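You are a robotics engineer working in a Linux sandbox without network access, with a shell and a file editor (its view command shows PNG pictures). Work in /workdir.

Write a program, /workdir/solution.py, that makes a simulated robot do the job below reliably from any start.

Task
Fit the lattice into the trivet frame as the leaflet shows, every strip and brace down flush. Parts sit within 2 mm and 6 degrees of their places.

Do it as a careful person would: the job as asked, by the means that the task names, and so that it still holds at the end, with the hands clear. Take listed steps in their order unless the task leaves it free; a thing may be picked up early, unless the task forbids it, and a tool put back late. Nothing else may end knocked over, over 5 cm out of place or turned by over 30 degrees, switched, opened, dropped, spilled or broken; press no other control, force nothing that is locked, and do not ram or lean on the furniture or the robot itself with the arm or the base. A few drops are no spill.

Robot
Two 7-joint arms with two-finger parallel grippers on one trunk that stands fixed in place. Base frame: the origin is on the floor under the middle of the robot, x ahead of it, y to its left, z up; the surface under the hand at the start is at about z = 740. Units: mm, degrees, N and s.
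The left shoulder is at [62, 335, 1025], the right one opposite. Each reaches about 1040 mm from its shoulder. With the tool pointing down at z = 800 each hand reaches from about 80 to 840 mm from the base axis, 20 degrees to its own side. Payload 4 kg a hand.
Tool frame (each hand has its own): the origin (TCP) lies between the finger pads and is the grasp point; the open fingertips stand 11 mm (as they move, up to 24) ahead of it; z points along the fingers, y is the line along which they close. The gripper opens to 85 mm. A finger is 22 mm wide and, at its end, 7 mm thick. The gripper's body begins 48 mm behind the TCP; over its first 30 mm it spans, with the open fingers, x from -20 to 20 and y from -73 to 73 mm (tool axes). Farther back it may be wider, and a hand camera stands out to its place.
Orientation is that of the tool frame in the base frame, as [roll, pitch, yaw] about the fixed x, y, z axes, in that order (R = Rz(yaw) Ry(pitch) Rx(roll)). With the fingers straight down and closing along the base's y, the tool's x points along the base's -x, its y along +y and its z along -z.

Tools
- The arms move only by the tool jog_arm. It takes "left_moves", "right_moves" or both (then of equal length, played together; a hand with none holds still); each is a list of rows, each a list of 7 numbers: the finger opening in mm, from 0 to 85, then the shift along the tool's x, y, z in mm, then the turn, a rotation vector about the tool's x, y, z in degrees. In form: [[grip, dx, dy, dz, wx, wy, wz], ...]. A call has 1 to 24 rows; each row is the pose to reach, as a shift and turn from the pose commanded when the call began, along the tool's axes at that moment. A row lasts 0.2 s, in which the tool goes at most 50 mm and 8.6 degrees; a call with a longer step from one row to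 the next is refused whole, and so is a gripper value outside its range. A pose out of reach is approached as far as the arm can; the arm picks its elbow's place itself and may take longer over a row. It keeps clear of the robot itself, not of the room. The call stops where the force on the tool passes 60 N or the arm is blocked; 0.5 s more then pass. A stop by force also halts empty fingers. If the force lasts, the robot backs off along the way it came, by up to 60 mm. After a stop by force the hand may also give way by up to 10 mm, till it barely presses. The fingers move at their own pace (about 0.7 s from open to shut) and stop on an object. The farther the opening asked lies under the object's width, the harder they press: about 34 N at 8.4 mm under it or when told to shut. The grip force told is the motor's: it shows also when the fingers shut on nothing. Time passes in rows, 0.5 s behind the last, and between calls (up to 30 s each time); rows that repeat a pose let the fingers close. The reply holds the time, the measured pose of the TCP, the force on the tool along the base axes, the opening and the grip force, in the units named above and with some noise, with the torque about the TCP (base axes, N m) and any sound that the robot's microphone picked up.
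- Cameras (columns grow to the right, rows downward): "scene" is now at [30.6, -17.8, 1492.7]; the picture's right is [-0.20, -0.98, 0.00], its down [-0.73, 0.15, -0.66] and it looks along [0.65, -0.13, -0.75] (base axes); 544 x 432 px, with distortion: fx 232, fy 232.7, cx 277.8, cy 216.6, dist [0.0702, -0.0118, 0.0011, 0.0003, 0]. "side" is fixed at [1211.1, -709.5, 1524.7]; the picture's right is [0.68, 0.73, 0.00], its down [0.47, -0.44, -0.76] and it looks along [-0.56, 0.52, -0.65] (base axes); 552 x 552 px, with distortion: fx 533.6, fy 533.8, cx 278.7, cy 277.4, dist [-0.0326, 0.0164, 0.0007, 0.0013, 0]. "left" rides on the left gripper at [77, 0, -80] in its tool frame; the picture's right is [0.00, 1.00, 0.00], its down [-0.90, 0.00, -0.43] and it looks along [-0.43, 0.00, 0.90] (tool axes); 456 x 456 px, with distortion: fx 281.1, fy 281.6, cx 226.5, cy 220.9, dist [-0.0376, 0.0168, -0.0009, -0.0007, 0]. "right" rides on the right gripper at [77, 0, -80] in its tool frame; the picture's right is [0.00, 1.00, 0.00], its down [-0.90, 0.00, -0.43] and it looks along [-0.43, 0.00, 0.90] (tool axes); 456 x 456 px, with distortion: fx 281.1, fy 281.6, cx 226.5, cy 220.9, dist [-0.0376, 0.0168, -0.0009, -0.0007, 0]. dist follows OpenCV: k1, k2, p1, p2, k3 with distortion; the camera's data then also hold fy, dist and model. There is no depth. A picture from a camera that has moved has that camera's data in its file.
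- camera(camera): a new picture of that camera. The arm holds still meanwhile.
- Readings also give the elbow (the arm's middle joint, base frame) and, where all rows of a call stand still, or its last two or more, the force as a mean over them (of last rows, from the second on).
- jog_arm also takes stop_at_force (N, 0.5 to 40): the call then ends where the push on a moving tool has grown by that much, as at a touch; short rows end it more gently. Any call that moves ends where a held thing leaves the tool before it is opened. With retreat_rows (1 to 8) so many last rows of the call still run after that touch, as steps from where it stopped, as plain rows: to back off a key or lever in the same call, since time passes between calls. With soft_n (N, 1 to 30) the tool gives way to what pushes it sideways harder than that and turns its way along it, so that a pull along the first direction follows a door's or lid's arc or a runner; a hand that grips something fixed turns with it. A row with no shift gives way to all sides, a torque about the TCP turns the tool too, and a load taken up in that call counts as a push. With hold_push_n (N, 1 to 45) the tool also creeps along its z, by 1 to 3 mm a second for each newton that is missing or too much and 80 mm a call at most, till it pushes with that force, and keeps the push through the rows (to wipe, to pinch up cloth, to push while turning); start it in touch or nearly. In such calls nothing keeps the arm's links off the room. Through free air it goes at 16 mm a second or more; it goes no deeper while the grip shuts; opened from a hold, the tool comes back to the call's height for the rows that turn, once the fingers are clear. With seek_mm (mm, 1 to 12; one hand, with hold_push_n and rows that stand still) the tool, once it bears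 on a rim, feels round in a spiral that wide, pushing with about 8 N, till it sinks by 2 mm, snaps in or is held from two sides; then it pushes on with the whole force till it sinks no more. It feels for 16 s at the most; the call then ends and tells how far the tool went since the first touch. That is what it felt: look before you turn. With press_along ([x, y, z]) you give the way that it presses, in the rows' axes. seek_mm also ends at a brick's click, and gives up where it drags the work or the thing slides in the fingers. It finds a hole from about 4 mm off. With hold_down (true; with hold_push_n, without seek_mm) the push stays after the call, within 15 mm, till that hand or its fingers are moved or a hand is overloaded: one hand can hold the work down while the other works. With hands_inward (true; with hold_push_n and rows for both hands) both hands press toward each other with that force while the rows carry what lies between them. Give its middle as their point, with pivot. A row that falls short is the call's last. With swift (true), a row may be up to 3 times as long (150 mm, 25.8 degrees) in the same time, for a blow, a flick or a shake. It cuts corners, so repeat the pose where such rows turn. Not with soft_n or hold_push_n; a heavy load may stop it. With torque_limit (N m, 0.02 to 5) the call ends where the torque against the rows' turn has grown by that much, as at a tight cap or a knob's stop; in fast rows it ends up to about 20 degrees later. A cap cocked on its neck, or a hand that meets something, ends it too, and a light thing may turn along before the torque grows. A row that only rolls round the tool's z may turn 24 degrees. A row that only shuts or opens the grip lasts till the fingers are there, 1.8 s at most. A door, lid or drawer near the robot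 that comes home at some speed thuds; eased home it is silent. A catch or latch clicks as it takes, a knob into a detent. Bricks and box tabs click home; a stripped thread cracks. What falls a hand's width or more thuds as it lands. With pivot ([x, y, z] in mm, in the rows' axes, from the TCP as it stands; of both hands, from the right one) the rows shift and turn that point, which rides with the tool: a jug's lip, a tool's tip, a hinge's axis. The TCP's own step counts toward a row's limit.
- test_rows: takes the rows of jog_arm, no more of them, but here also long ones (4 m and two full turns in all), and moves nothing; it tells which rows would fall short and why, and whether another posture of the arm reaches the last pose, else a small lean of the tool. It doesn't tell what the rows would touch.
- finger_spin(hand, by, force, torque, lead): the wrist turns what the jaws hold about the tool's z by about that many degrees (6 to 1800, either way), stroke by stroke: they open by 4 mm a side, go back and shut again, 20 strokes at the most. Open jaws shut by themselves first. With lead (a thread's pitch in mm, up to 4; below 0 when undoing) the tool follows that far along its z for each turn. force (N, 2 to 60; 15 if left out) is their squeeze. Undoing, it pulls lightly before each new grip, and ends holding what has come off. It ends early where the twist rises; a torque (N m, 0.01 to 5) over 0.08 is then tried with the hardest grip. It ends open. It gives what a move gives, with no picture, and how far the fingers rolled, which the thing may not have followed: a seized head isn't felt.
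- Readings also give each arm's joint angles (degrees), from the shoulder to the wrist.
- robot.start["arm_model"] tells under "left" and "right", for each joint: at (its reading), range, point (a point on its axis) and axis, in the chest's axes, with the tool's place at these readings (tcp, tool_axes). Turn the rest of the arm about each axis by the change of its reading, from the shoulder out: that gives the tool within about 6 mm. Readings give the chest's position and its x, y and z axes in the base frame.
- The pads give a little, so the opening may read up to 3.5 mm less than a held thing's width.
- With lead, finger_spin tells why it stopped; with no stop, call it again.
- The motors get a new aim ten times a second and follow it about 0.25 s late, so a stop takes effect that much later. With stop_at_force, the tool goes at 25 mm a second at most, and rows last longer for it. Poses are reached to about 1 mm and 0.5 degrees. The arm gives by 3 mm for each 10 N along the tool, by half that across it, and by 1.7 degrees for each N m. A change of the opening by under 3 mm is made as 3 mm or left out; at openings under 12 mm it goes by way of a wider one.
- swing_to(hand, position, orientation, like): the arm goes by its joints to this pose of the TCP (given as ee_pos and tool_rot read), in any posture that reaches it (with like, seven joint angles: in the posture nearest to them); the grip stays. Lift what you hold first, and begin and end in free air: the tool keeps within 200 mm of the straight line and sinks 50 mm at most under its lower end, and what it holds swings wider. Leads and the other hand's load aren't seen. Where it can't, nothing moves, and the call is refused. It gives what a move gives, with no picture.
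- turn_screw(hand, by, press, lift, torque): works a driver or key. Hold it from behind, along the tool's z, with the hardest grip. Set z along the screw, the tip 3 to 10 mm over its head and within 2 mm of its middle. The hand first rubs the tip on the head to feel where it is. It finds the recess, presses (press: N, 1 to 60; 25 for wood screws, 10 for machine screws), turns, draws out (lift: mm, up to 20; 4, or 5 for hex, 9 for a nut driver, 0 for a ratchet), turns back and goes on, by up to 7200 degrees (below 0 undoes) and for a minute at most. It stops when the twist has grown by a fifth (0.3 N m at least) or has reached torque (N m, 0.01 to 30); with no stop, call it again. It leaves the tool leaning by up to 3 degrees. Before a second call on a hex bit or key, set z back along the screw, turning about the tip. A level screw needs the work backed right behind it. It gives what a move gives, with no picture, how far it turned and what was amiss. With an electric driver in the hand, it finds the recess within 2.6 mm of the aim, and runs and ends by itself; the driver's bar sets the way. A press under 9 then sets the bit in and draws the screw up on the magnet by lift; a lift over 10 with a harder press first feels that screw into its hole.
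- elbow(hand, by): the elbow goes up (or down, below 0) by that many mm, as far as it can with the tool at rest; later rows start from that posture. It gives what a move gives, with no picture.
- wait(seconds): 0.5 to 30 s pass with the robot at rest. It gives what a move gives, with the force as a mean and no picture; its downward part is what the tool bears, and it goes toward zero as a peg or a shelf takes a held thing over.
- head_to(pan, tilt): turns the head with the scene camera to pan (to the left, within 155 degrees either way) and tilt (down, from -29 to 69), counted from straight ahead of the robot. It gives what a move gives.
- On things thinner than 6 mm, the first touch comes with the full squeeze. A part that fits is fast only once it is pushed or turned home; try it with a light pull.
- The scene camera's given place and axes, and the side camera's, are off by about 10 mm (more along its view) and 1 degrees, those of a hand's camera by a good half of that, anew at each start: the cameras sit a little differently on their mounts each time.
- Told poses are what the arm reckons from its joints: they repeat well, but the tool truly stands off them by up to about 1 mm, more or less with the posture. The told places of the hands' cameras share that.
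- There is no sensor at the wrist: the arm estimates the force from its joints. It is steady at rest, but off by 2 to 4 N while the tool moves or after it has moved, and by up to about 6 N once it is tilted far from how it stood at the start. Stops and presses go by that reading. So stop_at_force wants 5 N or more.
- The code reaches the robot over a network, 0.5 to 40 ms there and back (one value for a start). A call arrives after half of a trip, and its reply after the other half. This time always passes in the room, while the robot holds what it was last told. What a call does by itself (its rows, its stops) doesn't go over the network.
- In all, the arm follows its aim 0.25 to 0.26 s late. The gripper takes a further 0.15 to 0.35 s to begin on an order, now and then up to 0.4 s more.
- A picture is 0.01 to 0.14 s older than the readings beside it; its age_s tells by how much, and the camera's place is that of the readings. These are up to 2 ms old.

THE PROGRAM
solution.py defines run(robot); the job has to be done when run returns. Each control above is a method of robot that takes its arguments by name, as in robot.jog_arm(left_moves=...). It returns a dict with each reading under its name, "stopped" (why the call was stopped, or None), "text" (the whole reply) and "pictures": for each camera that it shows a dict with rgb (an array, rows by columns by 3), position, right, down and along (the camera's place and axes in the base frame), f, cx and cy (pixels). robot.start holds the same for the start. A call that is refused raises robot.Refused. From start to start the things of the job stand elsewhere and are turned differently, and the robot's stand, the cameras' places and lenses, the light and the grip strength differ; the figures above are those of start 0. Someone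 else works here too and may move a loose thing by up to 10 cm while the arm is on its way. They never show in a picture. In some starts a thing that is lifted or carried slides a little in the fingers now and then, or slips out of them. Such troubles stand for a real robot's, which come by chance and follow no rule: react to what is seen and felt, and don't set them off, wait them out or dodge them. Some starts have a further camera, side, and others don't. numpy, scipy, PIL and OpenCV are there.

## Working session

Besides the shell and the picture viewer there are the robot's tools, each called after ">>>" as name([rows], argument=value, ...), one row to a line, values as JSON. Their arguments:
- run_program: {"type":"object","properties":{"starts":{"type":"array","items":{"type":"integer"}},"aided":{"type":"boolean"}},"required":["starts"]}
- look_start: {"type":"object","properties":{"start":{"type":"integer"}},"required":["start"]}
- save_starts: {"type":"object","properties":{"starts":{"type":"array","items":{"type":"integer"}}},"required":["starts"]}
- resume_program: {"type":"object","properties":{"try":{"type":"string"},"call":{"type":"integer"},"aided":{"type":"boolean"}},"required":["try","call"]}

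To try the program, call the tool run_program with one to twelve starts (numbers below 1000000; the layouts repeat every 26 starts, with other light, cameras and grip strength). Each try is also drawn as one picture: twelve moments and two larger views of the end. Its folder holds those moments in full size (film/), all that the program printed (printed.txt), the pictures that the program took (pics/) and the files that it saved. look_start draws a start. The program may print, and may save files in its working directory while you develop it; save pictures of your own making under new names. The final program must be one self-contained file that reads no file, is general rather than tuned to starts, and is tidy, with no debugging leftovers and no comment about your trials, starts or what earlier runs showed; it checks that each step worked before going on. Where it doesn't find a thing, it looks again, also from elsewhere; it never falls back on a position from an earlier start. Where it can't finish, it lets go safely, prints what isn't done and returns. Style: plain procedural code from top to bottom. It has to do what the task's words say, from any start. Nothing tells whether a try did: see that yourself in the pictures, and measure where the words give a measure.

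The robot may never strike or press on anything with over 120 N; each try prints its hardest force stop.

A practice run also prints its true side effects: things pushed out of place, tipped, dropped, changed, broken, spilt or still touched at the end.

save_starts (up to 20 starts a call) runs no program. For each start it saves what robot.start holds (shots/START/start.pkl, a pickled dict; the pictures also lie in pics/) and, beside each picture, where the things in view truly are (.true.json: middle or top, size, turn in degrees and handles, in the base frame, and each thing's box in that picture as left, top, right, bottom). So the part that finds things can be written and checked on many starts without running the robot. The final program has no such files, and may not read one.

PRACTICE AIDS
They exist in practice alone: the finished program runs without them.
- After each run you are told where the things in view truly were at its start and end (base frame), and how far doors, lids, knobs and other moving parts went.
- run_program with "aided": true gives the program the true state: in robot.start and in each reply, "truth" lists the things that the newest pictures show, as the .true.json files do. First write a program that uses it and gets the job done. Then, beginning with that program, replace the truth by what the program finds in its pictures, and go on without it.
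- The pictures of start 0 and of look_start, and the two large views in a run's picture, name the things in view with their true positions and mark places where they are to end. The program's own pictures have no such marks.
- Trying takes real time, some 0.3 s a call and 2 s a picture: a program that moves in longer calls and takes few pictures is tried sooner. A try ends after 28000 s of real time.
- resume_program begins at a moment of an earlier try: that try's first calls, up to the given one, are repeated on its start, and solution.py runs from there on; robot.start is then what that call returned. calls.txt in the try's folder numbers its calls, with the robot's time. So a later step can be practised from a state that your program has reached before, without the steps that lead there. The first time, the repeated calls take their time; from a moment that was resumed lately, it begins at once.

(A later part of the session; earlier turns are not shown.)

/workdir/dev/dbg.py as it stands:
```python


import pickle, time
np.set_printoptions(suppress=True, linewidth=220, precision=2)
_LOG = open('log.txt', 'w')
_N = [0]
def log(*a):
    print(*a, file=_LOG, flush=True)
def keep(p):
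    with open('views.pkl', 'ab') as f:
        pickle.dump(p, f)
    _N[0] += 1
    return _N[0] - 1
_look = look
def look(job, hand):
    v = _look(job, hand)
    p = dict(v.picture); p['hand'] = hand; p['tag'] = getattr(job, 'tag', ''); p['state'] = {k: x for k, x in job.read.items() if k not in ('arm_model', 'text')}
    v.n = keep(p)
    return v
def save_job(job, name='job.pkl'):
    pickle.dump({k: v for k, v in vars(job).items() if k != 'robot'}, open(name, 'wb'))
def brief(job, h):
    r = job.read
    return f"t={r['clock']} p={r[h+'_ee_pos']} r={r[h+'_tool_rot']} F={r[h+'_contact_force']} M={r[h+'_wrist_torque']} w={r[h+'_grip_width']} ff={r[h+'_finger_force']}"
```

```bash
cd /workdir && ls && ls dev && wc -l dev/*.py && cat dev/mk.sh && cat dev/a_geo.py
```

```text
__pycache__
base0.py
dev
lib_dev.py
m0.png
m1.png
m2.png
pics
runs
shots
solution.py
start0
v.png
v2.png
a_geo.py
b_arm.py
c_vis.py
d_scan.py
dbg.py
dims.py
g0.py
m1.py
mk.sh
mock.py
off.py
t1.py
t2.py
t3.py
t4.py
t5.py
t6.py
x1.py
x2.py
x21.py
x3.py
x4.py
  233 dev/a_geo.py
  223 dev/b_arm.py
  314 dev/c_vis.py
   91 dev/d_scan.py
   24 dev/dbg.py
   42 dev/dims.py
   39 dev/g0.py
   38 dev/m1.py
   21 dev/mock.py
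   40 dev/off.py
    9 dev/t1.py
   10 dev/t2.py
    7 dev/t3.py
   16 dev/t4.py
   14 dev/t5.py
   12 dev/t6.py
   19 dev/x1.py
   18 dev/x2.py
   51 dev/x21.py
   28 dev/x3.py
   32 dev/x4.py
 1281 total
#!/bin/bash
cd /workdir/dev; cat [a-h]_*.py dbg.py "$@" > ../solution.py; python3 -m py_compile ../solution.py
"""Fit the lattice into the trivet frame: three bearers, three cross strips, eight braces.

Units are mm, degrees and N. Poses are 4 x 4 matrices in the base frame. A part's own axes are
x along its length, y across its thickness and z up as it sits in the frame. The frame's own x
runs along the bearers, and its origin lies on the bench under its middle.
"""
from types import SimpleNamespace as Thing

import cv2
import numpy as np
from numpy.linalg import inv, norm
from scipy.optimize import least_squares
from scipy.spatial.transform import Rotation

HANDS = ("left", "right")
OTHER = {"left": "right", "right": "left"}
SIDE = {"left": 1, "right": -1}
UP = np.array([0.0, 0.0, 1.0])
BENCH = 740.0
RIM = 28.0
PITCH = 46.0
NOTCH = 6.4
HALF = {"bearer": np.array([93.5, 3.0, 9.0]),
        "cross": np.array([93.5, 3.0, 9.0]),
        "brace": np.array([28.0, 2.5, 9.0])}


# ---------------------------------------------------------------- poses and boxes

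def pose(shift=(0, 0, 0), turn=(0, 0, 0)):
    """Pose, or array of poses, from a shift and a rotation vector."""
    shift, turn = np.broadcast_arrays(np.asarray(shift, float), np.asarray(turn, float))
    T = np.zeros(shift.shape[:-1] + (4, 4))
    R = Rotation.from_rotvec(np.radians(turn).reshape(-1, 3)).as_matrix()
    T[..., :3, :3] = R.reshape(T.shape[:-2] + (3, 3))
    T[..., :3, 3] = shift
    T[..., 3, 3] = 1
    return T


def axes_pose(x, y, z, origin):
    x, y, z, origin = np.broadcast_arrays(x, y, z, origin)
    T = np.zeros(x.shape[:-1] + (4, 4))
    T[..., :3, :] = np.stack([x, y, z, origin], -1)
    T[..., 3, 3] = 1
    return T


def offset(A, B):
    """Shift and rotation vector that lead from A to B, in A's axes."""
    D = inv(A) @ B
    turn = Rotation.from_matrix(D[..., :3, :3].reshape(-1, 3, 3)).as_rotvec(degrees=True)
    return np.concatenate([D[..., :3, 3], turn.reshape(D.shape[:-2] + (3,))], -1)


def nudged(T, step):
    return T @ pose(step[..., :3], step[..., 3:])


def raised(T, height):
    return pose(np.multiply.outer(height, UP)) @ T


def apply(T, points):
    return np.asarray(points, float) @ T[:3, :3].T + T[:3, 3]


def unit(v):
    return v / np.maximum(norm(v, axis=-1, keepdims=True), 1e-9)


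def dot(a, b):
    return (a * b).sum(-1)


def grid(*values):
    """All combinations of the given values, one per row."""
    return np.stack(np.meshgrid(*values, indexing="ij"), -1).reshape(-1, len(values)).astype(float)


def boxes(*spans):
    """Boxes from (x0, x1, y0, y1, z0, z1). Each is five rows: three axes, middle, half sizes."""
    spans = np.array(spans, float).reshape(-1, 3, 2)
    B = np.zeros((len(spans), 5, 3))
    B[:, :3] = np.eye(3)
    B[:, 3] = spans.mean(2)
    B[:, 4] = np.abs(spans[..., 1] - spans[..., 0]) / 2
    return B


def placed(T, B):
    """The boxes B carried by a pose, or by each of an array of poses."""
    out = np.empty(T.shape[:-2] + B.shape)
    out[..., :4, :] = B[:, :4] @ np.swapaxes(T[..., None, :3, :3], -1, -2)
    out[..., 3, :] += T[..., None, :3, 3]
    out[..., 4, :] = B[:, 4]
    return out


def grown(B, margin):
    B = B.copy()
    B[..., 4, :] += margin
    return B


def clearance(A, B, enough=8.0):
    """Gap, up to `enough`, between the boxes B and each of the sets of boxes A; below 0 they overlap."""
    out = np.full(len(A), enough)
    for first in range(0, len(A) if len(B) else 0, 200):
        some = A[first:first + 200]
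        apart = some[:, :, None, 3] - B[:, 3]
        outside = np.maximum(np.abs(np.einsum("knmj,mij->knmi", apart, B[:, :3])) - B[:, 4], 0)
        k, n, m = np.nonzero(norm(outside, axis=-1) < norm(some[:, :, 4], axis=-1)[..., None] + enough)
        a, b = some[k, n], B[m]
        skew = np.cross(a[:, :3, None], b[:, None, :3]).reshape(-1, 9, 3)
        axes = np.concatenate([a[:, :3], b[:, :3], skew], 1)
        gaps = np.abs(axes @ apart[k, n, m][..., None])
        for box in (a, b):
            gaps -= np.abs(axes @ box[:, :3].transpose(0, 2, 1)) @ box[:, 4, :, None]
        length = norm(axes, axis=-1)
        gaps = np.where(length > 1e-3, gaps[..., 0] / np.maximum(length, 1e-3), -np.inf)
        np.minimum.at(out, first + k, gaps.max(1, initial=-np.inf))
    return out


def hidden(eye, points, B):
    """Which points lie behind or in one of the boxes, seen from `eye`."""
    out = np.zeros(len(points), bool)
    if len(points) == 0 or len(B) == 0:
        return out
    rays = (points - eye).astype(np.float32)
    middle = unit(rays.mean(0))
    spread = np.arccos(np.clip((unit(rays) @ middle).min(), -1, 1))
    away = norm(B[:, 3] - eye, axis=1)
    size = np.arcsin(np.minimum(norm(B[:, 4], axis=1) / away, 1))
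    size[size > 1.57] = np.pi
    for box in B[np.arccos(np.clip(unit(B[:, 3] - eye) @ middle, -1, 1)) < spread + size]:
        start = (box[:3] @ (eye - box[3])).astype(np.float32)[:, None]
        speed = box[:3].astype(np.float32) @ rays.T + np.float32(1e-6)
        half = np.copysign(box[4].astype(np.float32)[:, None], speed)
        enter, leave = ((-half - start) / speed).max(0), ((half - start) / speed).min(0)
        out |= (enter < leave) & (enter < 1) & (leave > 0)
    return out


# ---------------------------------------------------------------- shapes of the things

def edge_samples(a, b, normals, widths, spacing):
    """Rows of point, direction, the two faces' normals and their widths, along the edge a-b."""
    length = norm(b - a)
    count = max(1, int(length / spacing))
    inset = min(1.0, length / 4)
    along = inset + (length - 2 * inset) * (np.arange(count) + 0.5) / count
    rest = np.concatenate([unit(b - a), *normals, widths])
    return np.hstack([a + along[:, None] * unit(b - a), np.tile(rest, (count, 1))])


def prism_edges(outline, axis, low, high, spacing, top_only=False):
    """Edge samples of an anticlockwise outline that is drawn out from low to high along an axis."""
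    basis = np.roll(np.eye(3), -axis - 1, 0)
    corners = np.array(outline, float) @ basis[:2]
    along = basis[2]
    sides = np.roll(corners, -1, 0) - corners
    normals, lengths = unit(np.cross(sides, along)), norm(sides, axis=1)
    rows = []
    for i, corner in enumerate(corners):
        for level, sign in ((high, 1),) if top_only else ((high, 1), (low, -1)):
            a = corner + level * along
            widths = (high - low, 6.0 if axis == 2 else 18.0)
            short = spacing / 2 if lengths[i] < 20 else spacing
            rows.append(edge_samples(a, a + sides[i], (normals[i], sign * along), widths, short))
        if not top_only and np.cross(sides[i - 1], sides[i]) @ along > 0:
            rows.append(edge_samples(corner + low * along, corner + high * along,
                                     (normals[i - 1], normals[i]), (lengths[i - 1], lengths[i]), spacing / 2))
    return np.vstack(rows)


def notched(start, end, level, depth):
    """Corners of a side that runs from start to end and has the three notches."""
    way = np.sign(end - start)
    corners = [(start, level)]
    for middle in way * PITCH * np.array([-1, 0, 1]):
        a, b = middle - way * NOTCH / 2, middle + way * NOTCH / 2
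        corners += [(a, level), (a, level + depth), (b, level + depth), (b, level)]
    return corners + [(end, level)]


def between_notches(half):
    cuts = [-half] + [k * PITCH + s * NOTCH / 2 for k in (-1, 0, 1) for s in (-1, 1)] + [half]
    return list(zip(cuts[::2], cuts[1::2]))


def rectangle(x, y):
    return [(x, -y), (x, y), (-x, y), (-x, -y)]


# The leaflet's origin is the middle of its lower edge and it faces along x; its sheet leans back.
LEAFLET_FACE = pose(turn=(0, 62, 0)) @ pose(turn=(0, 0, 90))


def build_shapes():
    end, thick, high = HALF["bearer"]
    shoulder = 88.7
    bearer = [(-end, -high), (end, -high)] + notched(end, -end, high, -high)
    cross = notched(-shoulder, shoulder, -high, high) + [
        (shoulder, 0), (end, 0), (end, high), (-end, high), (-end, 0), (-shoulder, 0)]
    tip, web, _ = HALF["brace"]
    brace = [(tip, 0), (tip - web, web), (web - tip, web), (-tip, 0), (web - tip, -web), (tip - web, -web)]
    wall = notched(89, -89, -89, -5)[:-1]
    opening = [corner for q in range(4) for corner in apply(pose(turn=(0, 0, -90 * q)), np.c_[wall, np.zeros(len(wall))])[:, :2]]
    point = web / np.sqrt(2)
    points = placed(pose([(tip - web, 0, 0), (web - tip, 0, 0)], (0, 0, 45)), boxes((-point, point, -point, point, -high, high)))
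    return {
        "bearer": {"edges": prism_edges([(z, x) for x, z in bearer[::-1]], 1, -thick, thick, 3.0),
                   "solid": boxes((-end, end, -thick, thick, -high, 0),
                                  *[(a, b, -thick, thick, -high, high) for a, b in between_notches(end)])},
        "cross": {"edges": prism_edges([(z, x) for x, z in cross[::-1]], 1, -thick, thick, 3.0),
                  "solid": boxes((-end, end, -thick, thick, 0, high),
                                 *[(a, b, -thick, thick, -high, high) for a, b in between_notches(shoulder)])},
        "brace": {"edges": prism_edges(brace, 2, -high, high, 2.0),
                  "solid": np.vstack([boxes((web - tip, tip - web, -web, web, -high, high)), points[:, 0]])},
        "frame": {"edges": np.vstack([prism_edges(rectangle(103, 103), 2, 0, RIM, 3.0, True),
                                      prism_edges(opening, 2, 10, RIM, 3.0, True)]),
                  "solid": boxes((94, 103, -103, 103, 0, RIM), (-103, -94, -103, 103, 0, RIM),
                                 (-103, 103, 94, 103, 0, RIM), (-103, 103, -103, -94, 0, RIM),
                                 (-103, 103, -103, 103, 0, 10))},
        "leaflet": {"solid": np.vstack([placed(LEAFLET_FACE, boxes((-210, 210, 0, 297, -5, 0))),
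                                        placed(LEAFLET_FACE, boxes((-130, 130, 0, 150, -90, 0))),
                                        boxes((-195, -60, -210, 210, 0, 180))])},
    }


SHAPES = build_shapes()
```

```bash
cd /workdir && cat dev/b_arm.py
```

```text
# ---------------------------------------------------------------- the hands and arms

UPPER_ARM, FOREARM, WRIST = 420.8, 314.4, 309.5
LONGEST = 724.0
SWIVEL = np.radians(20.0)


def fingertip(opening):
    """How far the fingertips stand ahead of the TCP."""
    return np.sqrt(57.5 ** 2 - (opening / 2 - 5.6) ** 2) - 33.1


def finger_boxes(opening):
    h, tip = opening / 2, fingertip(opening)
    spans = [(-22, 22, -h - 33, h + 33, -98, -56)]
    for s in (-1, 1):
        spans += [(-11, 11, s * h, s * (h + 7.5), tip - 38, tip),
                  (-14, 14, s * (h + 1), s * (h + 15), tip - 52, tip - 17),
                  (-20, 20, s * (h + 1), s * (h + 33), tip - 72, tip - 42)]
    return boxes(*spans)


def hand_boxes(opening):
    body = boxes((-22, 22, -48, 48, -98, -48), (-46, 46, -46, 46, -WRIST - 40, -88),
                 (40, 85, -48, 48, -205, -160), (40, 108, -25, 25, -125, -81))
    return np.vstack([finger_boxes(opening), body])


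def tool_pose(job, hand):
    turn = Rotation.from_euler("xyz", job.read[hand + "_tool_rot"], degrees=True)
    return pose(job.read[hand + "_ee_pos"], turn.as_rotvec(degrees=True))


def arm_points(job, hand, T):
    """Shoulder, elbow and wrist for tool poses T, with the elbow up and swung out a little."""
    shoulder = job.shoulder[hand]
    wrist = T[..., :3, 3] - WRIST * T[..., :3, 2]
    span = np.minimum(norm(wrist - shoulder, axis=-1, keepdims=True), UPPER_ARM + FOREARM - 0.5)
    along = unit(wrist - shoulder)
    left = unit(np.cross(UP, along))
    bend = np.cos(SWIVEL) * np.cross(along, left) + SIDE[hand] * np.sin(SWIVEL) * left
    foot = (UPPER_ARM ** 2 - FOREARM ** 2 + span ** 2) / (2 * span)
    return shoulder, shoulder + foot * along + np.sqrt(np.maximum(UPPER_ARM ** 2 - foot ** 2, 0)) * bend, wrist


def posture(job, hand, T):
    """Shoulder-to-wrist distance and the three wrist angles that tool poses T ask for."""
    shoulder, elbow, wrist = arm_points(job, hand, T)
    forearm, z = unit(wrist - elbow), T[..., :3, 2]
    elbow_axis = unit(np.cross(elbow - shoulder, forearm))
    wrist_axis = unit(np.cross(forearm, z))
    roll = np.arctan2(dot(np.cross(elbow_axis, wrist_axis), forearm), dot(elbow_axis, wrist_axis))
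    bend = np.arccos(np.clip(dot(forearm, z), -1, 1))
    twist = np.arctan2(dot(wrist_axis, -T[..., :3, 0]), dot(wrist_axis, -T[..., :3, 1]))
    return norm(wrist - shoulder, axis=-1), np.degrees(roll), np.degrees(bend), np.degrees(twist)


def room_in_joints(job, hand, T, most_twist=152.0):
    """How far the arm stays from its limits and its stretched postures; below 0 T is not to be used."""
    span, roll, bend, twist = posture(job, hand, T)
    return np.min([LONGEST - span, (span - 330) / 3, 110 - np.abs(roll), bend - 20, 108 - bend, most_twist - np.abs(twist)], 0)


def arm_boxes(job, hand, T, opening):
    """Boxes round the hand, the forearm and what the hand holds, for an array of tool poses."""
    carried = hand_boxes(opening)
    if job.held[hand]:
        carried = np.vstack([carried, part_box(job.held[hand])])
    _, elbow, wrist = arm_points(job, hand, T)
    z = unit(wrist - elbow)
    y = unit(np.cross(UP, z))
    forearm = placed(axes_pose(np.cross(y, z), y, z, elbow), boxes((-50, 50, -50, 50, -50, FOREARM + 40)))
    return np.concatenate([placed(T, carried), forearm], -3)


def part_box(part):
    return placed(part.pose, boxes(np.outer(HALF[part.kind], (-1, 1))))


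def surroundings(job, hand, but=()):
    """Boxes of all that `hand` must not touch, leaving out the parts in `but`."""
    other = OTHER[hand]
    B = [boxes((-500, 1500, -1500, 1500, 0, job.bench)),
         grown(arm_boxes(job, other, tool_pose(job, other), job.opening[other]), 12)]
    if job.leaflet is not None:
        B.append(grown(placed(job.leaflet, SHAPES["leaflet"]["solid"]), 14))
    return np.vstack(B + [small_things(job, but)])


def small_things(job, but=()):
    B = [placed(board.pose, SHAPES[board.kind]["solid"]) for board in job.boards]
    B += [part_box(part) for part in job.loose if not any(part is skip for skip in but)]
    if job.frame is not None:
        B.append(placed(job.frame, SHAPES["frame"]["solid"]))
        B += [part_box(Thing(kind=slot.kind, pose=job.frame @ slot.pose)) for slot in job.slots if slot.filled]
    return np.vstack(B + [boxes()])


# ---------------------------------------------------------------- moving

class Trouble(Exception):
    """A step did not work out; the text says which."""


def take_readings(job, reply):
    job.read.update({name: value for name, value in reply.items() if name != "pictures"})


def jog(job, hand, poses, **options):
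    """Leads the tool through the poses, one row each. Returns why it was stopped, if it was."""
    poses = list(poses)
    while poses:
        some, poses = poses[:24], poses[24:]
        rows = [[float(job.opening[hand])] + row for row in offset(job.aim[hand], np.array(some)).tolist()]
        try:
            reply = job.robot.jog_arm(**{hand + "_moves": rows}, **options)
        except job.robot.Refused as refusal:
            raise Trouble(f"the {hand} arm refused a move: {refusal}")
        take_readings(job, reply)
        if reply["stopped"]:
            job.aim[hand] = tool_pose(job, hand)
            return reply["stopped"]
        job.aim[hand] = some[-1]
    return None


def correct_aim(job, hand):
    """Draws the reckoned aim toward the readings; for a tool that is free and at rest."""
    miss = offset(job.aim[hand], tool_pose(job, hand))
    far = norm(miss[:3]) > 2 or norm(miss[3:]) > 0.8
    job.aim[hand] = nudged(job.aim[hand], miss * (1.0 if far else 0.3))


def line(A, B, step=30.0, turn=6.0):
    """Poses from just after A to B, at most `step` and `turn` apart."""
    way = offset(A, B)
    count = int(max(norm(way[:3]) / step, norm(way[3:]) / turn)) + 1
    return list(nudged(A, np.outer(np.arange(1, count + 1) / count, way)))


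def slide(job, hand, goal, step=30.0, **options):
    """Straight move to `goal` that ends at rest."""
    return jog(job, hand, line(job.aim[hand], goal, step) + [goal], **options)


def set_opening(job, hand, opening):
    job.opening[hand] = opening
    jog(job, hand, [job.aim[hand]] * 2)
    return job.read[hand + "_grip_width"]


def from_stance(stance):
    """Tool poses from rows of x, y, z, lean (a level rotation vector) and heading."""
    none = np.zeros(stance.shape[:-1] + (1,))
    lean = pose(stance[..., :3], np.concatenate([stance[..., 3:5], none], -1))
    return lean @ pose(turn=np.concatenate([none, none, stance[..., 5:]], -1)) @ pose(turn=(180, 0, 0))


def to_stance(T):
    lean = unit(np.cross(-UP, T[:3, 2])) * np.degrees(np.arccos(np.clip(-T[2, 2], -1, 1)))
    x = pose(turn=-lean)[:3, :3] @ T[:3, 0]
    return np.r_[T[:3, 3], lean[:2], np.degrees(np.arctan2(x[1], x[0]))]


def route(stances):
    """Tool poses, a row's length apart, along straight legs between stances."""
    legs = []
    for a, b in zip(stances, stances[1:]):
        count = int(max(norm(b[:3] - a[:3]) / 32, norm(b[3:] - a[3:]) / 7)) + 1
        legs.append(a + np.outer(np.arange(1, count + 1) / count, b - a))
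    return from_stance(np.vstack(legs))


def plan_route(job, hand, goal):
    """The shortest found way to `goal` that keeps within the joints' ranges and clear of everything."""
    start = job.aim[hand]
    ends = np.array([start, goal])
    opening = max(job.opening[hand], job.read[hand + "_grip_width"])
    things = surroundings(job, hand)
    least_gap = min(10.0, clearance(arm_boxes(job, hand, ends, opening), things, 12.0).min() - 1)
    least_room = min(0.0, room_in_joints(job, hand, ends, 360).min()) - 4
    wound = SIDE[hand] * job.read[hand + "_joint angles"][6]
    a, b = to_stance(start), to_stance(goal)
    headings = b[5] + 360 * np.array([-1, 0, 1])
    choices = []
    for heading in headings[np.abs(headings - a[5]) < 380]:
        end = np.r_[b[:5], heading]
        choices.append([a, end])
        for trial in range(150):
            detour = np.r_[job.random.normal(0, (70, 70, 60)), 0, 0, 0] * (0.3 + trial / 100) + (0, 0, 30, 0, 0, 0)
            shares = ((0.5,), (0.15, 0.85), (0.0, 1.0))[trial % 3]
            vias = [a + share * (end - a) + detour for share in shares]
            for via in vias:
                via[3:5] *= job.random.choice((1.0, 0.5, 0.0))
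            choices.append([a, *vias, end])
    choices.sort(key=lambda stances: norm(np.diff(stances, axis=0) * (1, 1, 1, 3, 3, 2), axis=1).sum())
    for stances in choices:
        poses = route(stances)
        twist = np.unwrap(np.r_[wound, posture(job, hand, poses)[3]], period=360)
        if abs(twist[-1]) > 175 or np.abs(twist).max() > max(165, abs(twist[1]) + 3):
            continue
        if room_in_joints(job, hand, poses, 360).min() < least_room:
            continue
        if clearance(arm_boxes(job, hand, poses, opening), things, 12.0).min() >= least_gap:
            return poses
    return None


def follow(job, hand, poses):
    stopped = jog(job, hand, list(poses) + [poses[-1]])
    miss = offset(poses[-1], tool_pose(job, hand))
    if stopped or norm(miss[:3]) > 6 or norm(miss[3:]) > 3:
        raise Trouble(f"the {hand} hand did not arrive: {stopped}")
    correct_aim(job, hand)


def travel(job, hand, goal):
    poses = plan_route(job, hand, goal)
    if poses is None:
        raise Trouble(f"no clear way for the {hand} hand")
    follow(job, hand, poses)
```

```bash
cd /workdir && cat dev/c_vis.py
```

```text
# ---------------------------------------------------------------- pictures and edge fitting

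def told_pose(picture):
    axes = np.stack([picture["right"], picture["down"], picture["along"]], 1)
    return pose(picture["position"], Rotation.from_matrix(axes).as_rotvec(degrees=True))


def look(job, hand):
    """A new picture from a hand's camera, with all that is needed to measure in it."""
    picture = job.robot.camera(camera=hand)["pictures"][hand]
    other = OTHER[hand]
    tool = told_pose(picture) @ inv(job.eye[hand])
    return Thing(hand=hand, picture=picture, tool=tool, told=told_pose(picture),
                 image=cv2.GaussianBlur(picture["rgb"].astype(np.float32), (0, 0), 0.7),
                 fingers=placed(tool, finger_boxes(job.read[hand + "_grip_width"])),
                 other_arm=arm_boxes(job, other, tool_pose(job, other), job.read[other + "_grip_width"]))


def camera_pose(job, view):
    return view.told @ job.mount[view.hand]


def pixels(view, Q):
    """Pixels of points that are given in the camera's axes."""
    p = view.picture
    depth = np.maximum(Q[..., 2], 1e-3)
    x, y = Q[..., 0] / depth, Q[..., 1] / depth
    k1, k2, p1, p2, k3 = (float(k) for k in p["dist"])
    r = np.minimum(x * x + y * y, 2.0)
    stretch = 1 + r * (k1 + r * (k2 + r * k3))
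    return np.stack([p["cx"] + p["f"] * (x * stretch + 2 * p1 * x * y + p2 * (r + 2 * x * x)),
                     p["cy"] + p["fy"] * (y * stretch + 2 * p2 * x * y + p1 * (r + 2 * y * y))], -1)


def in_sight(job, view, points, blockers=None, border=3):
    """Pixels of base-frame points, and which of the points the view shows."""
    camera = camera_pose(job, view)
    at = pixels(view, apply(inv(camera), points))
    shown = ((at > border) & (at < np.array(view.image.shape[1::-1]) - 1 - border)).all(-1)
    B = [grown(view.fingers, job.mount_doubt), grown(view.other_arm, job.mount_doubt + 1)]
    if job.leaflet is not None:
        B.append(placed(job.leaflet, SHAPES["leaflet"]["solid"]))
    if blockers is not None:
        B.append(blockers)
    shown[shown] = ~hidden(camera[:3, 3], points[shown], np.vstack(B))
    return at, shown


def sample(image, at):
    """The image's values at an array of pixels."""
    flat = at.reshape(-1, 2).astype(np.float32)
    padded = np.resize(flat, (len(flat) // 512 + 1, 512, 2))
    values = cv2.remap(image, padded, None, cv2.INTER_LINEAR, borderMode=cv2.BORDER_REPLICATE)
    return values.reshape((-1,) + image.shape[2:])[:len(flat)].reshape(at.shape[:-1] + image.shape[2:])


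def seen_edges(job, view, shape, T, blockers=None):
    """The edge samples of a shape at T that the view shows as clean steps."""
    edges = shape["edges"]
    camera = camera_pose(job, view)
    sight = apply(inv(T), camera[:3, 3]) - edges[:, :3]
    distance = norm(sight, axis=1)
    facing = np.stack([dot(sight, edges[:, 6:9]), dot(sight, edges[:, 9:12])], 1) / distance[:, None]
    width = facing * edges[:, 12:14] * view.picture["f"] / distance[:, None]
    clean = (width.max(1) > 2.0) & (norm(np.cross(sight, edges[:, 3:6]), axis=1) > 0.25 * distance)
    edges, width = edges[clean], width[clean]
    B = placed(T, grown(shape["solid"], -0.2))
    points = apply(T, edges[:, :3])
    shown = in_sight(job, view, points, B if blockers is None else np.vstack([B, blockers]))[1]
    edges, width = edges[shown], width[shown].min(1)
    return Thing(view=view, eye=inv(camera), points=edges[:, :3], along=edges[:, 3:6],
                 outward=edges[:, 6:9] + edges[:, 9:12], outline=width < 1.5,
                 weight=np.where((width > 0.3) & (width < 3.0), 0.25, 1.0))


def edge_geometry(seen, T):
    """Pixels, outward normals and pixel shifts per unit of pose change for seen edge samples."""
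    M = seen.eye @ T
    at = pixels(seen.view, apply(M, seen.points))
    shifts = np.stack([pixels(seen.view, apply(M, seen.points + 0.1 * axis)) - at for axis in np.eye(3)], -1) * 10
    tangent = unit((shifts @ seen.along[..., None])[..., 0])
    normal = tangent[:, ::-1] * (1, -1)
    normal *= np.where(dot(normal, (shifts @ seen.outward[..., None])[..., 0]) < 0, -1, 1)[:, None]
    per_mm = (normal[:, None] @ shifts)[:, 0]
    return at, normal, np.hstack([per_mm, np.radians(np.cross(seen.points, per_mm))])


def across(image, at, normal, steps):
    """The image along each normal, averaged a little along the edge."""
    middle = at[:, None] + normal[:, None] * steps[:, None]
    tangent = normal[:, None, ::-1] * (1, -1)
    return sum(sample(image, middle + k * tangent) for k in (-1, 0, 1)) / 3


def step_strength(profile, span):
    """How much of an edge there is, from 0 to 1, between samples that lie `span` apart."""
    logs = np.log(profile[..., :3] + 25)
    change = norm(logs[:, span:] - logs[:, :-span], axis=-1)
    return change / (change + 0.15)


def search_pose(job, views, shape, T, spread, blockers=None):
    """The pose near T, within about `spread`, at which the shape's edges best meet the pictures'."""
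    spread = np.array(spread, float)
    gains, slopes = [], []
    steps = np.arange(-30.0, 31.0)
    for view in views:
        seen = seen_edges(job, view, shape, T, blockers)
        if len(seen.points) > 5:
            some = np.linspace(0, len(seen.points) - 1, min(len(seen.points), 900 // len(views))).astype(int)
            at, normal, slope = (values[some] for values in edge_geometry(seen, T))
            gains.append(step_strength(across(view.image, at, normal, np.r_[-31, steps, 31]), 2))
            slopes.append(slope)
    if not gains:
        return T
    gain, slope = np.vstack(gains), np.vstack(slopes)
    gain[:, [0, -1]] = 0.2
    rows = np.arange(len(gain)) * len(steps)
    middle, scatter = np.zeros(6), np.diag(spread ** 2)
    for _ in range(8):
        tries = job.random.multivariate_normal(middle, scatter, 400)
        blur = max(0.3, 0.25 * np.std((tries - middle) @ slope.T))
        smooth = cv2.GaussianBlur(gain, (2 * int(3 * blur) + 3, 1), blur).ravel()
        index = np.clip(tries @ slope.T + 30.5, 0, 60).astype(int)
        scores = smooth[index + rows].mean(1) - 0.002 * ((tries / spread) ** 2).sum(1)
        best = tries[np.argsort(-scores)[:25]]
        middle, scatter = best.mean(0), 1.3 * np.cov(best.T) + 0.05 * scatter
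    return nudged(T, middle)


def edge_offsets(seen, T, reach):
    """How far, in pixels, the picture's edge lies from each sample; with its contrast and the pose's slopes."""
    at, normal, slope = edge_geometry(seen, T)
    steps = np.arange(-reach - 1, reach + 1.1, 0.5)
    profile = across(seen.view.image, at, normal, steps)
    change = norm(profile[:, 2:] - profile[:, :-2], axis=-1)
    before, here, after, steps = change[:, :-2], change[:, 1:-1], change[:, 2:], steps[2:-2]
    peaks = np.where((here >= before) & (here > after), here, 0) * np.exp(-0.5 * (steps / reach) ** 2)
    pick = np.arange(len(at)), peaks.argmax(1)
    fraction = 0.25 * (before - after)[pick] / np.minimum((before - 2 * here + after)[pick], -1e-6)
    contrast = np.where(peaks[pick] > 0, here[pick], 0)
    return steps[pick[1]] + np.clip(fraction, -0.5, 0.5), contrast, slope


def fit_pose(job, views, shape, T, doubt, blockers=None, about=None, reaches=(3, 2, 1.5, 1.5)):
    """Fits a shape's edges to the views, from T on. `doubt` tells how far off `about` (or T) may be."""
    about = T if about is None else about
    prior = 1 / np.array(doubt, float) ** 2
    seens = [seen_edges(job, view, shape, T, blockers) for view in views]
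    seens = [seen for seen in seens if len(seen.points) > 5]
    if not seens:
        return Thing(pose=T, support=0.0, count=0, firmness=np.diag(prior))
    trust = np.concatenate([seen.weight for seen in seens])
    for reach in reaches:
        miss, contrast, slope = (np.concatenate(c) for c in zip(*[edge_offsets(seen, T, reach) for seen in seens]))
        drift, step = offset(about, T), np.zeros(6)
        for _ in range(4):
            left = miss - slope @ step
            weight = trust * contrast ** 2 / (contrast ** 2 + 60) / (1 + (3 * left / reach) ** 2) ** 2
            firmness = slope.T @ (weight[:, None] * slope) + np.diag(prior)
            step = np.linalg.solve(firmness, slope.T @ (weight * miss) - prior * drift)
        T = nudged(T, step)
    good = (np.abs(miss - slope @ step) < 0.8) & (contrast > 5)
    return Thing(pose=T, support=np.average(good, weights=trust), count=len(good), firmness=firmness)


# ---------------------------------------------------------------- finding the large things

AREA = np.array([[330.0, -660.0], [960.0, 660.0]])


def tint(view, weights):
    """A mix of the logarithms of red, green and blue, for each pixel."""
    return np.log(view.image + 20) @ np.array(weights, np.float32)


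def area_points(cell, height):
    x, y = (np.arange(low, high, cell) for low, high in AREA.T)
    return grid(x, y, [height]), (len(x), len(y))


def top_view(job, views, images, height, cell):
    """Mean of the views' images on a level plane over the work area, and where any of them shows it."""
    points, size = area_points(cell, height)
    total, count = np.zeros(len(points), np.float32), np.zeros(len(points), np.float32)
    for view, image in zip(views, images):
        at, shown = in_sight(job, view, points)
        total[shown] += sample(image, at[shown])
        count += shown
    return (total / np.maximum(count, 1)).reshape(size), (count > 0).astype(np.float32).reshape(size)


def find_rectangle(job, values, shown, cell, half, band, turns):
    """Level pose at which a rim of width `band` round a rectangle stands out most in a top view."""
    size = int((norm(half) + 20) / cell)
    around = grid(*[np.arange(-size, size + 1) * cell] * 2, [0])
    best = (-np.inf, None)
    for turn in turns:
        local = apply(pose(turn=(0, 0, -turn)), around)[:, :2].reshape(2 * size + 1, -1, 2)
        beyond = np.abs(local) - half
        depth = -beyond.max(-1)
        rim = (depth > 0) & (depth < band)
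        beside = (depth > -14) & (depth < band + 14) & ~rim
        score = 0
        for side in (beyond[..., 0] > beyond[..., 1], beyond[..., 0] <= beyond[..., 1]):
            means, cover = [], 1
            for region in (rim & side, beside & side):
                kernel = region.astype(np.float32) / region.sum()
                share = cv2.filter2D(shown, -1, kernel, borderType=cv2.BORDER_CONSTANT)
                means.append(cv2.filter2D(values, -1, kernel, borderType=cv2.BORDER_CONSTANT) / (share + 1e-3))
                cover = np.minimum(cover, share)
            score = score + np.sqrt(np.maximum((means[0] - means[1]) * np.clip(2.5 * cover - 0.75, 0, 1), 0)) / 2
        if score.max() ** 2 > best[0]:
            cells = np.array(np.unravel_index(score.argmax(), score.shape))
            best = (score.max() ** 2, pose(np.r_[AREA[0] + cell * cells, job.bench], (0, 0, turn)))
    return best


def find_frame(job, views):
    """Pose of the frame, but for quarter turns, from its reddish rim; None if it isn't in the views."""
    redness = [np.clip(tint(view, (1, -1, 0)), -0.1, 0.45) for view in views]
    fits = []
    for height in job.mount_doubt * np.array([0.0, -1.4, 1.4]):
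        values, shown = top_view(job, views, redness, job.bench + RIM + height, 4.0)
        score, T = find_rectangle(job, values, shown, 4.0, (103, 103), 14, np.arange(-45, 45, 4))
        if score > 0.06:
            doubt = 0.5 + job.mount_doubt / 2
            T = search_pose(job, views, SHAPES["frame"], raised(T, height), (3, 3, doubt, 0.4, 0.4, 1.5))
            fits.append(fit_pose(job, views, SHAPES["frame"], T, (9, 9, 2 * doubt, 2, 2, 4)))
            if fits[-1].support > 0.95 or job.mount_doubt == 0:
                break
    return max([fit for fit in fits if fit.support > 0.7 and fit.count > 200], key=lambda fit: fit.support, default=None)


def solve_mounts(job, views, fits):
    """Sets the cameras' true places on the hands and the frame's pose from fits of the frame in single views."""
    seen = [inv(camera_pose(job, view)) @ fit.pose for view, fit in zip(views, fits)]
    arm_doubt = np.diag(np.array([0.4, 0.4, 0.4, 0.06, 0.06, 0.06]) ** 2)
    weights = [np.linalg.cholesky(inv(inv(fit.firmness) + arm_doubt)).T for fit in fits]
    level = pose(np.r_[fits[0].pose[:2, 3], BENCH], (0, 0, heading(fits[0].pose)))

    def unpack(x):
        return {"left": nudged(np.eye(4), x[:6]), "right": nudged(np.eye(4), x[6:12])}, nudged(level, x[12:])

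    def misses(x):
        mount, frame = unpack(x)
        rows = [x[:12] / np.tile((10, 10, 15, 1.5, 1.5, 1.5), 2), x[14:17] / (2.0, 0.05, 0.05)]
        for view, M, weight in zip(views, seen, weights):
            miss = offset(frame, view.told @ mount[view.hand] @ M)
            rows.append(weight @ miss)
        return np.concatenate(rows)

    solved = least_squares(misses, np.zeros(18), loss="soft_l1", f_scale=2.0)
    job.mount, frame = unpack(solved.x)
    job.bench = frame[2, 3]
    job.frame = pose(frame[:3, 3], (0, 0, heading(frame)))
    return np.abs(solved.fun[15:]).reshape(-1, 6).max(1)


def heading(T):
    return np.degrees(np.arctan2(T[1, 0], T[0, 0]))


def find_leaflet(job, views):
    """Pose of the leaflet, which stands facing the frame, from the dark pictures on its sheet."""
    spots = np.array([(-150, 194, 34, 1.0), (-49, 193, 34, 0.45), (52, 193, 34, 0.45), (153, 193, 34, 0.45),
                      (-148, 58, 34, 0.4), (-21, 72, 54, 1.0), (131, 66, 58, 1.0)])
    sheet = grid(np.arange(-198, 199, 18), np.arange(12, 240, 18), [0])
    inside = spots[:, 2] - norm(sheet[:, None, :2] - spots[:, :2], axis=-1)
    ink = (np.clip(0.5 + inside / 16, 0, 1) * spots[:, 3]).max(1)
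    sheet = apply(LEAFLET_FACE, sheet)
    darkness = [cv2.GaussianBlur(-tint(view, (0, 1, 0)), (0, 0), 3.0) for view in views]

    def stands(rows):
        turn = pose(job.frame[:3, 3], rows[:, 2:] * UP)
        return turn @ pose(np.c_[-rows[:, 0], rows[:, 1], np.zeros(len(rows))])

    def likeness(rows, some):
        T = stands(rows).astype(np.float32)
        points = sheet[some].astype(np.float32) @ T[:, :3, :3].transpose(0, 2, 1) + T[:, None, :3, 3]
        total, count = np.zeros((2,) + points.shape[:2], np.float32)
        for view, dark in zip(views, darkness):
            eye = inv(camera_pose(job, view)).astype(np.float32)
            at = pixels(view, points @ eye[:3, :3].T + eye[:3, 3])
            shown = sample(open_pixels(job, view), at) > 0.99
            total += shown * sample(dark, at)
            count += shown
        weight = np.minimum(count, 2)
        share = weight / (weight.sum(1, keepdims=True) + 1e-3)
        a, b = (v - dot(v, share)[:, None] for v in (total / np.maximum(count, 1), ink[some]))
        match = dot(a * b, share) / np.sqrt((dot(a * a, share) + 0.02) * (dot(b * b, share) + 0.01))
        return match * np.sqrt(np.minimum((count > 0).mean(1) / 0.5, 1))

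    rows = grid(np.arange(110, 460, 16), np.arange(-250, 251, 20), np.arange(0, 360, 6))
    scores = np.concatenate([likeness(some, slice(0, None, 3)) for some in np.array_split(rows, 12)])
    for scale in (1.0, 0.5, 0.25):
        rows = np.repeat(rows[np.argsort(-scores)[:20]], 60, 0)
        rows += job.random.normal(0, scale * np.array([8, 14, 3]), rows.shape)
        scores = likeness(rows, slice(None))
    return (stands(rows)[scores.argmax()] if scores.max() > 0.6 else None), scores.max()


def open_pixels(job, view):
    """1 where the picture shows the room, 0 on its border and where the hand's own fingers are."""
    height, width = view.image.shape[:2]
    p, camera = view.picture, camera_pose(job, view)
    at = grid(np.arange(2, height, 4), np.arange(2, width, 4))
    rays = np.c_[(at[:, 1] - p["cx"]) / p["f"], (at[:, 0] - p["cy"]) / p["fy"], np.ones(len(at))]
    free = ~hidden(camera[:3, 3], apply(camera, 300 * rays), grown(view.fingers, job.mount_doubt + 1))
    free = cv2.resize(free.reshape(len(range(2, height, 4)), -1).astype(np.float32), (width, height))
    free[[0, -1]] = free[:, [0, -1]] = 0
    return free
```

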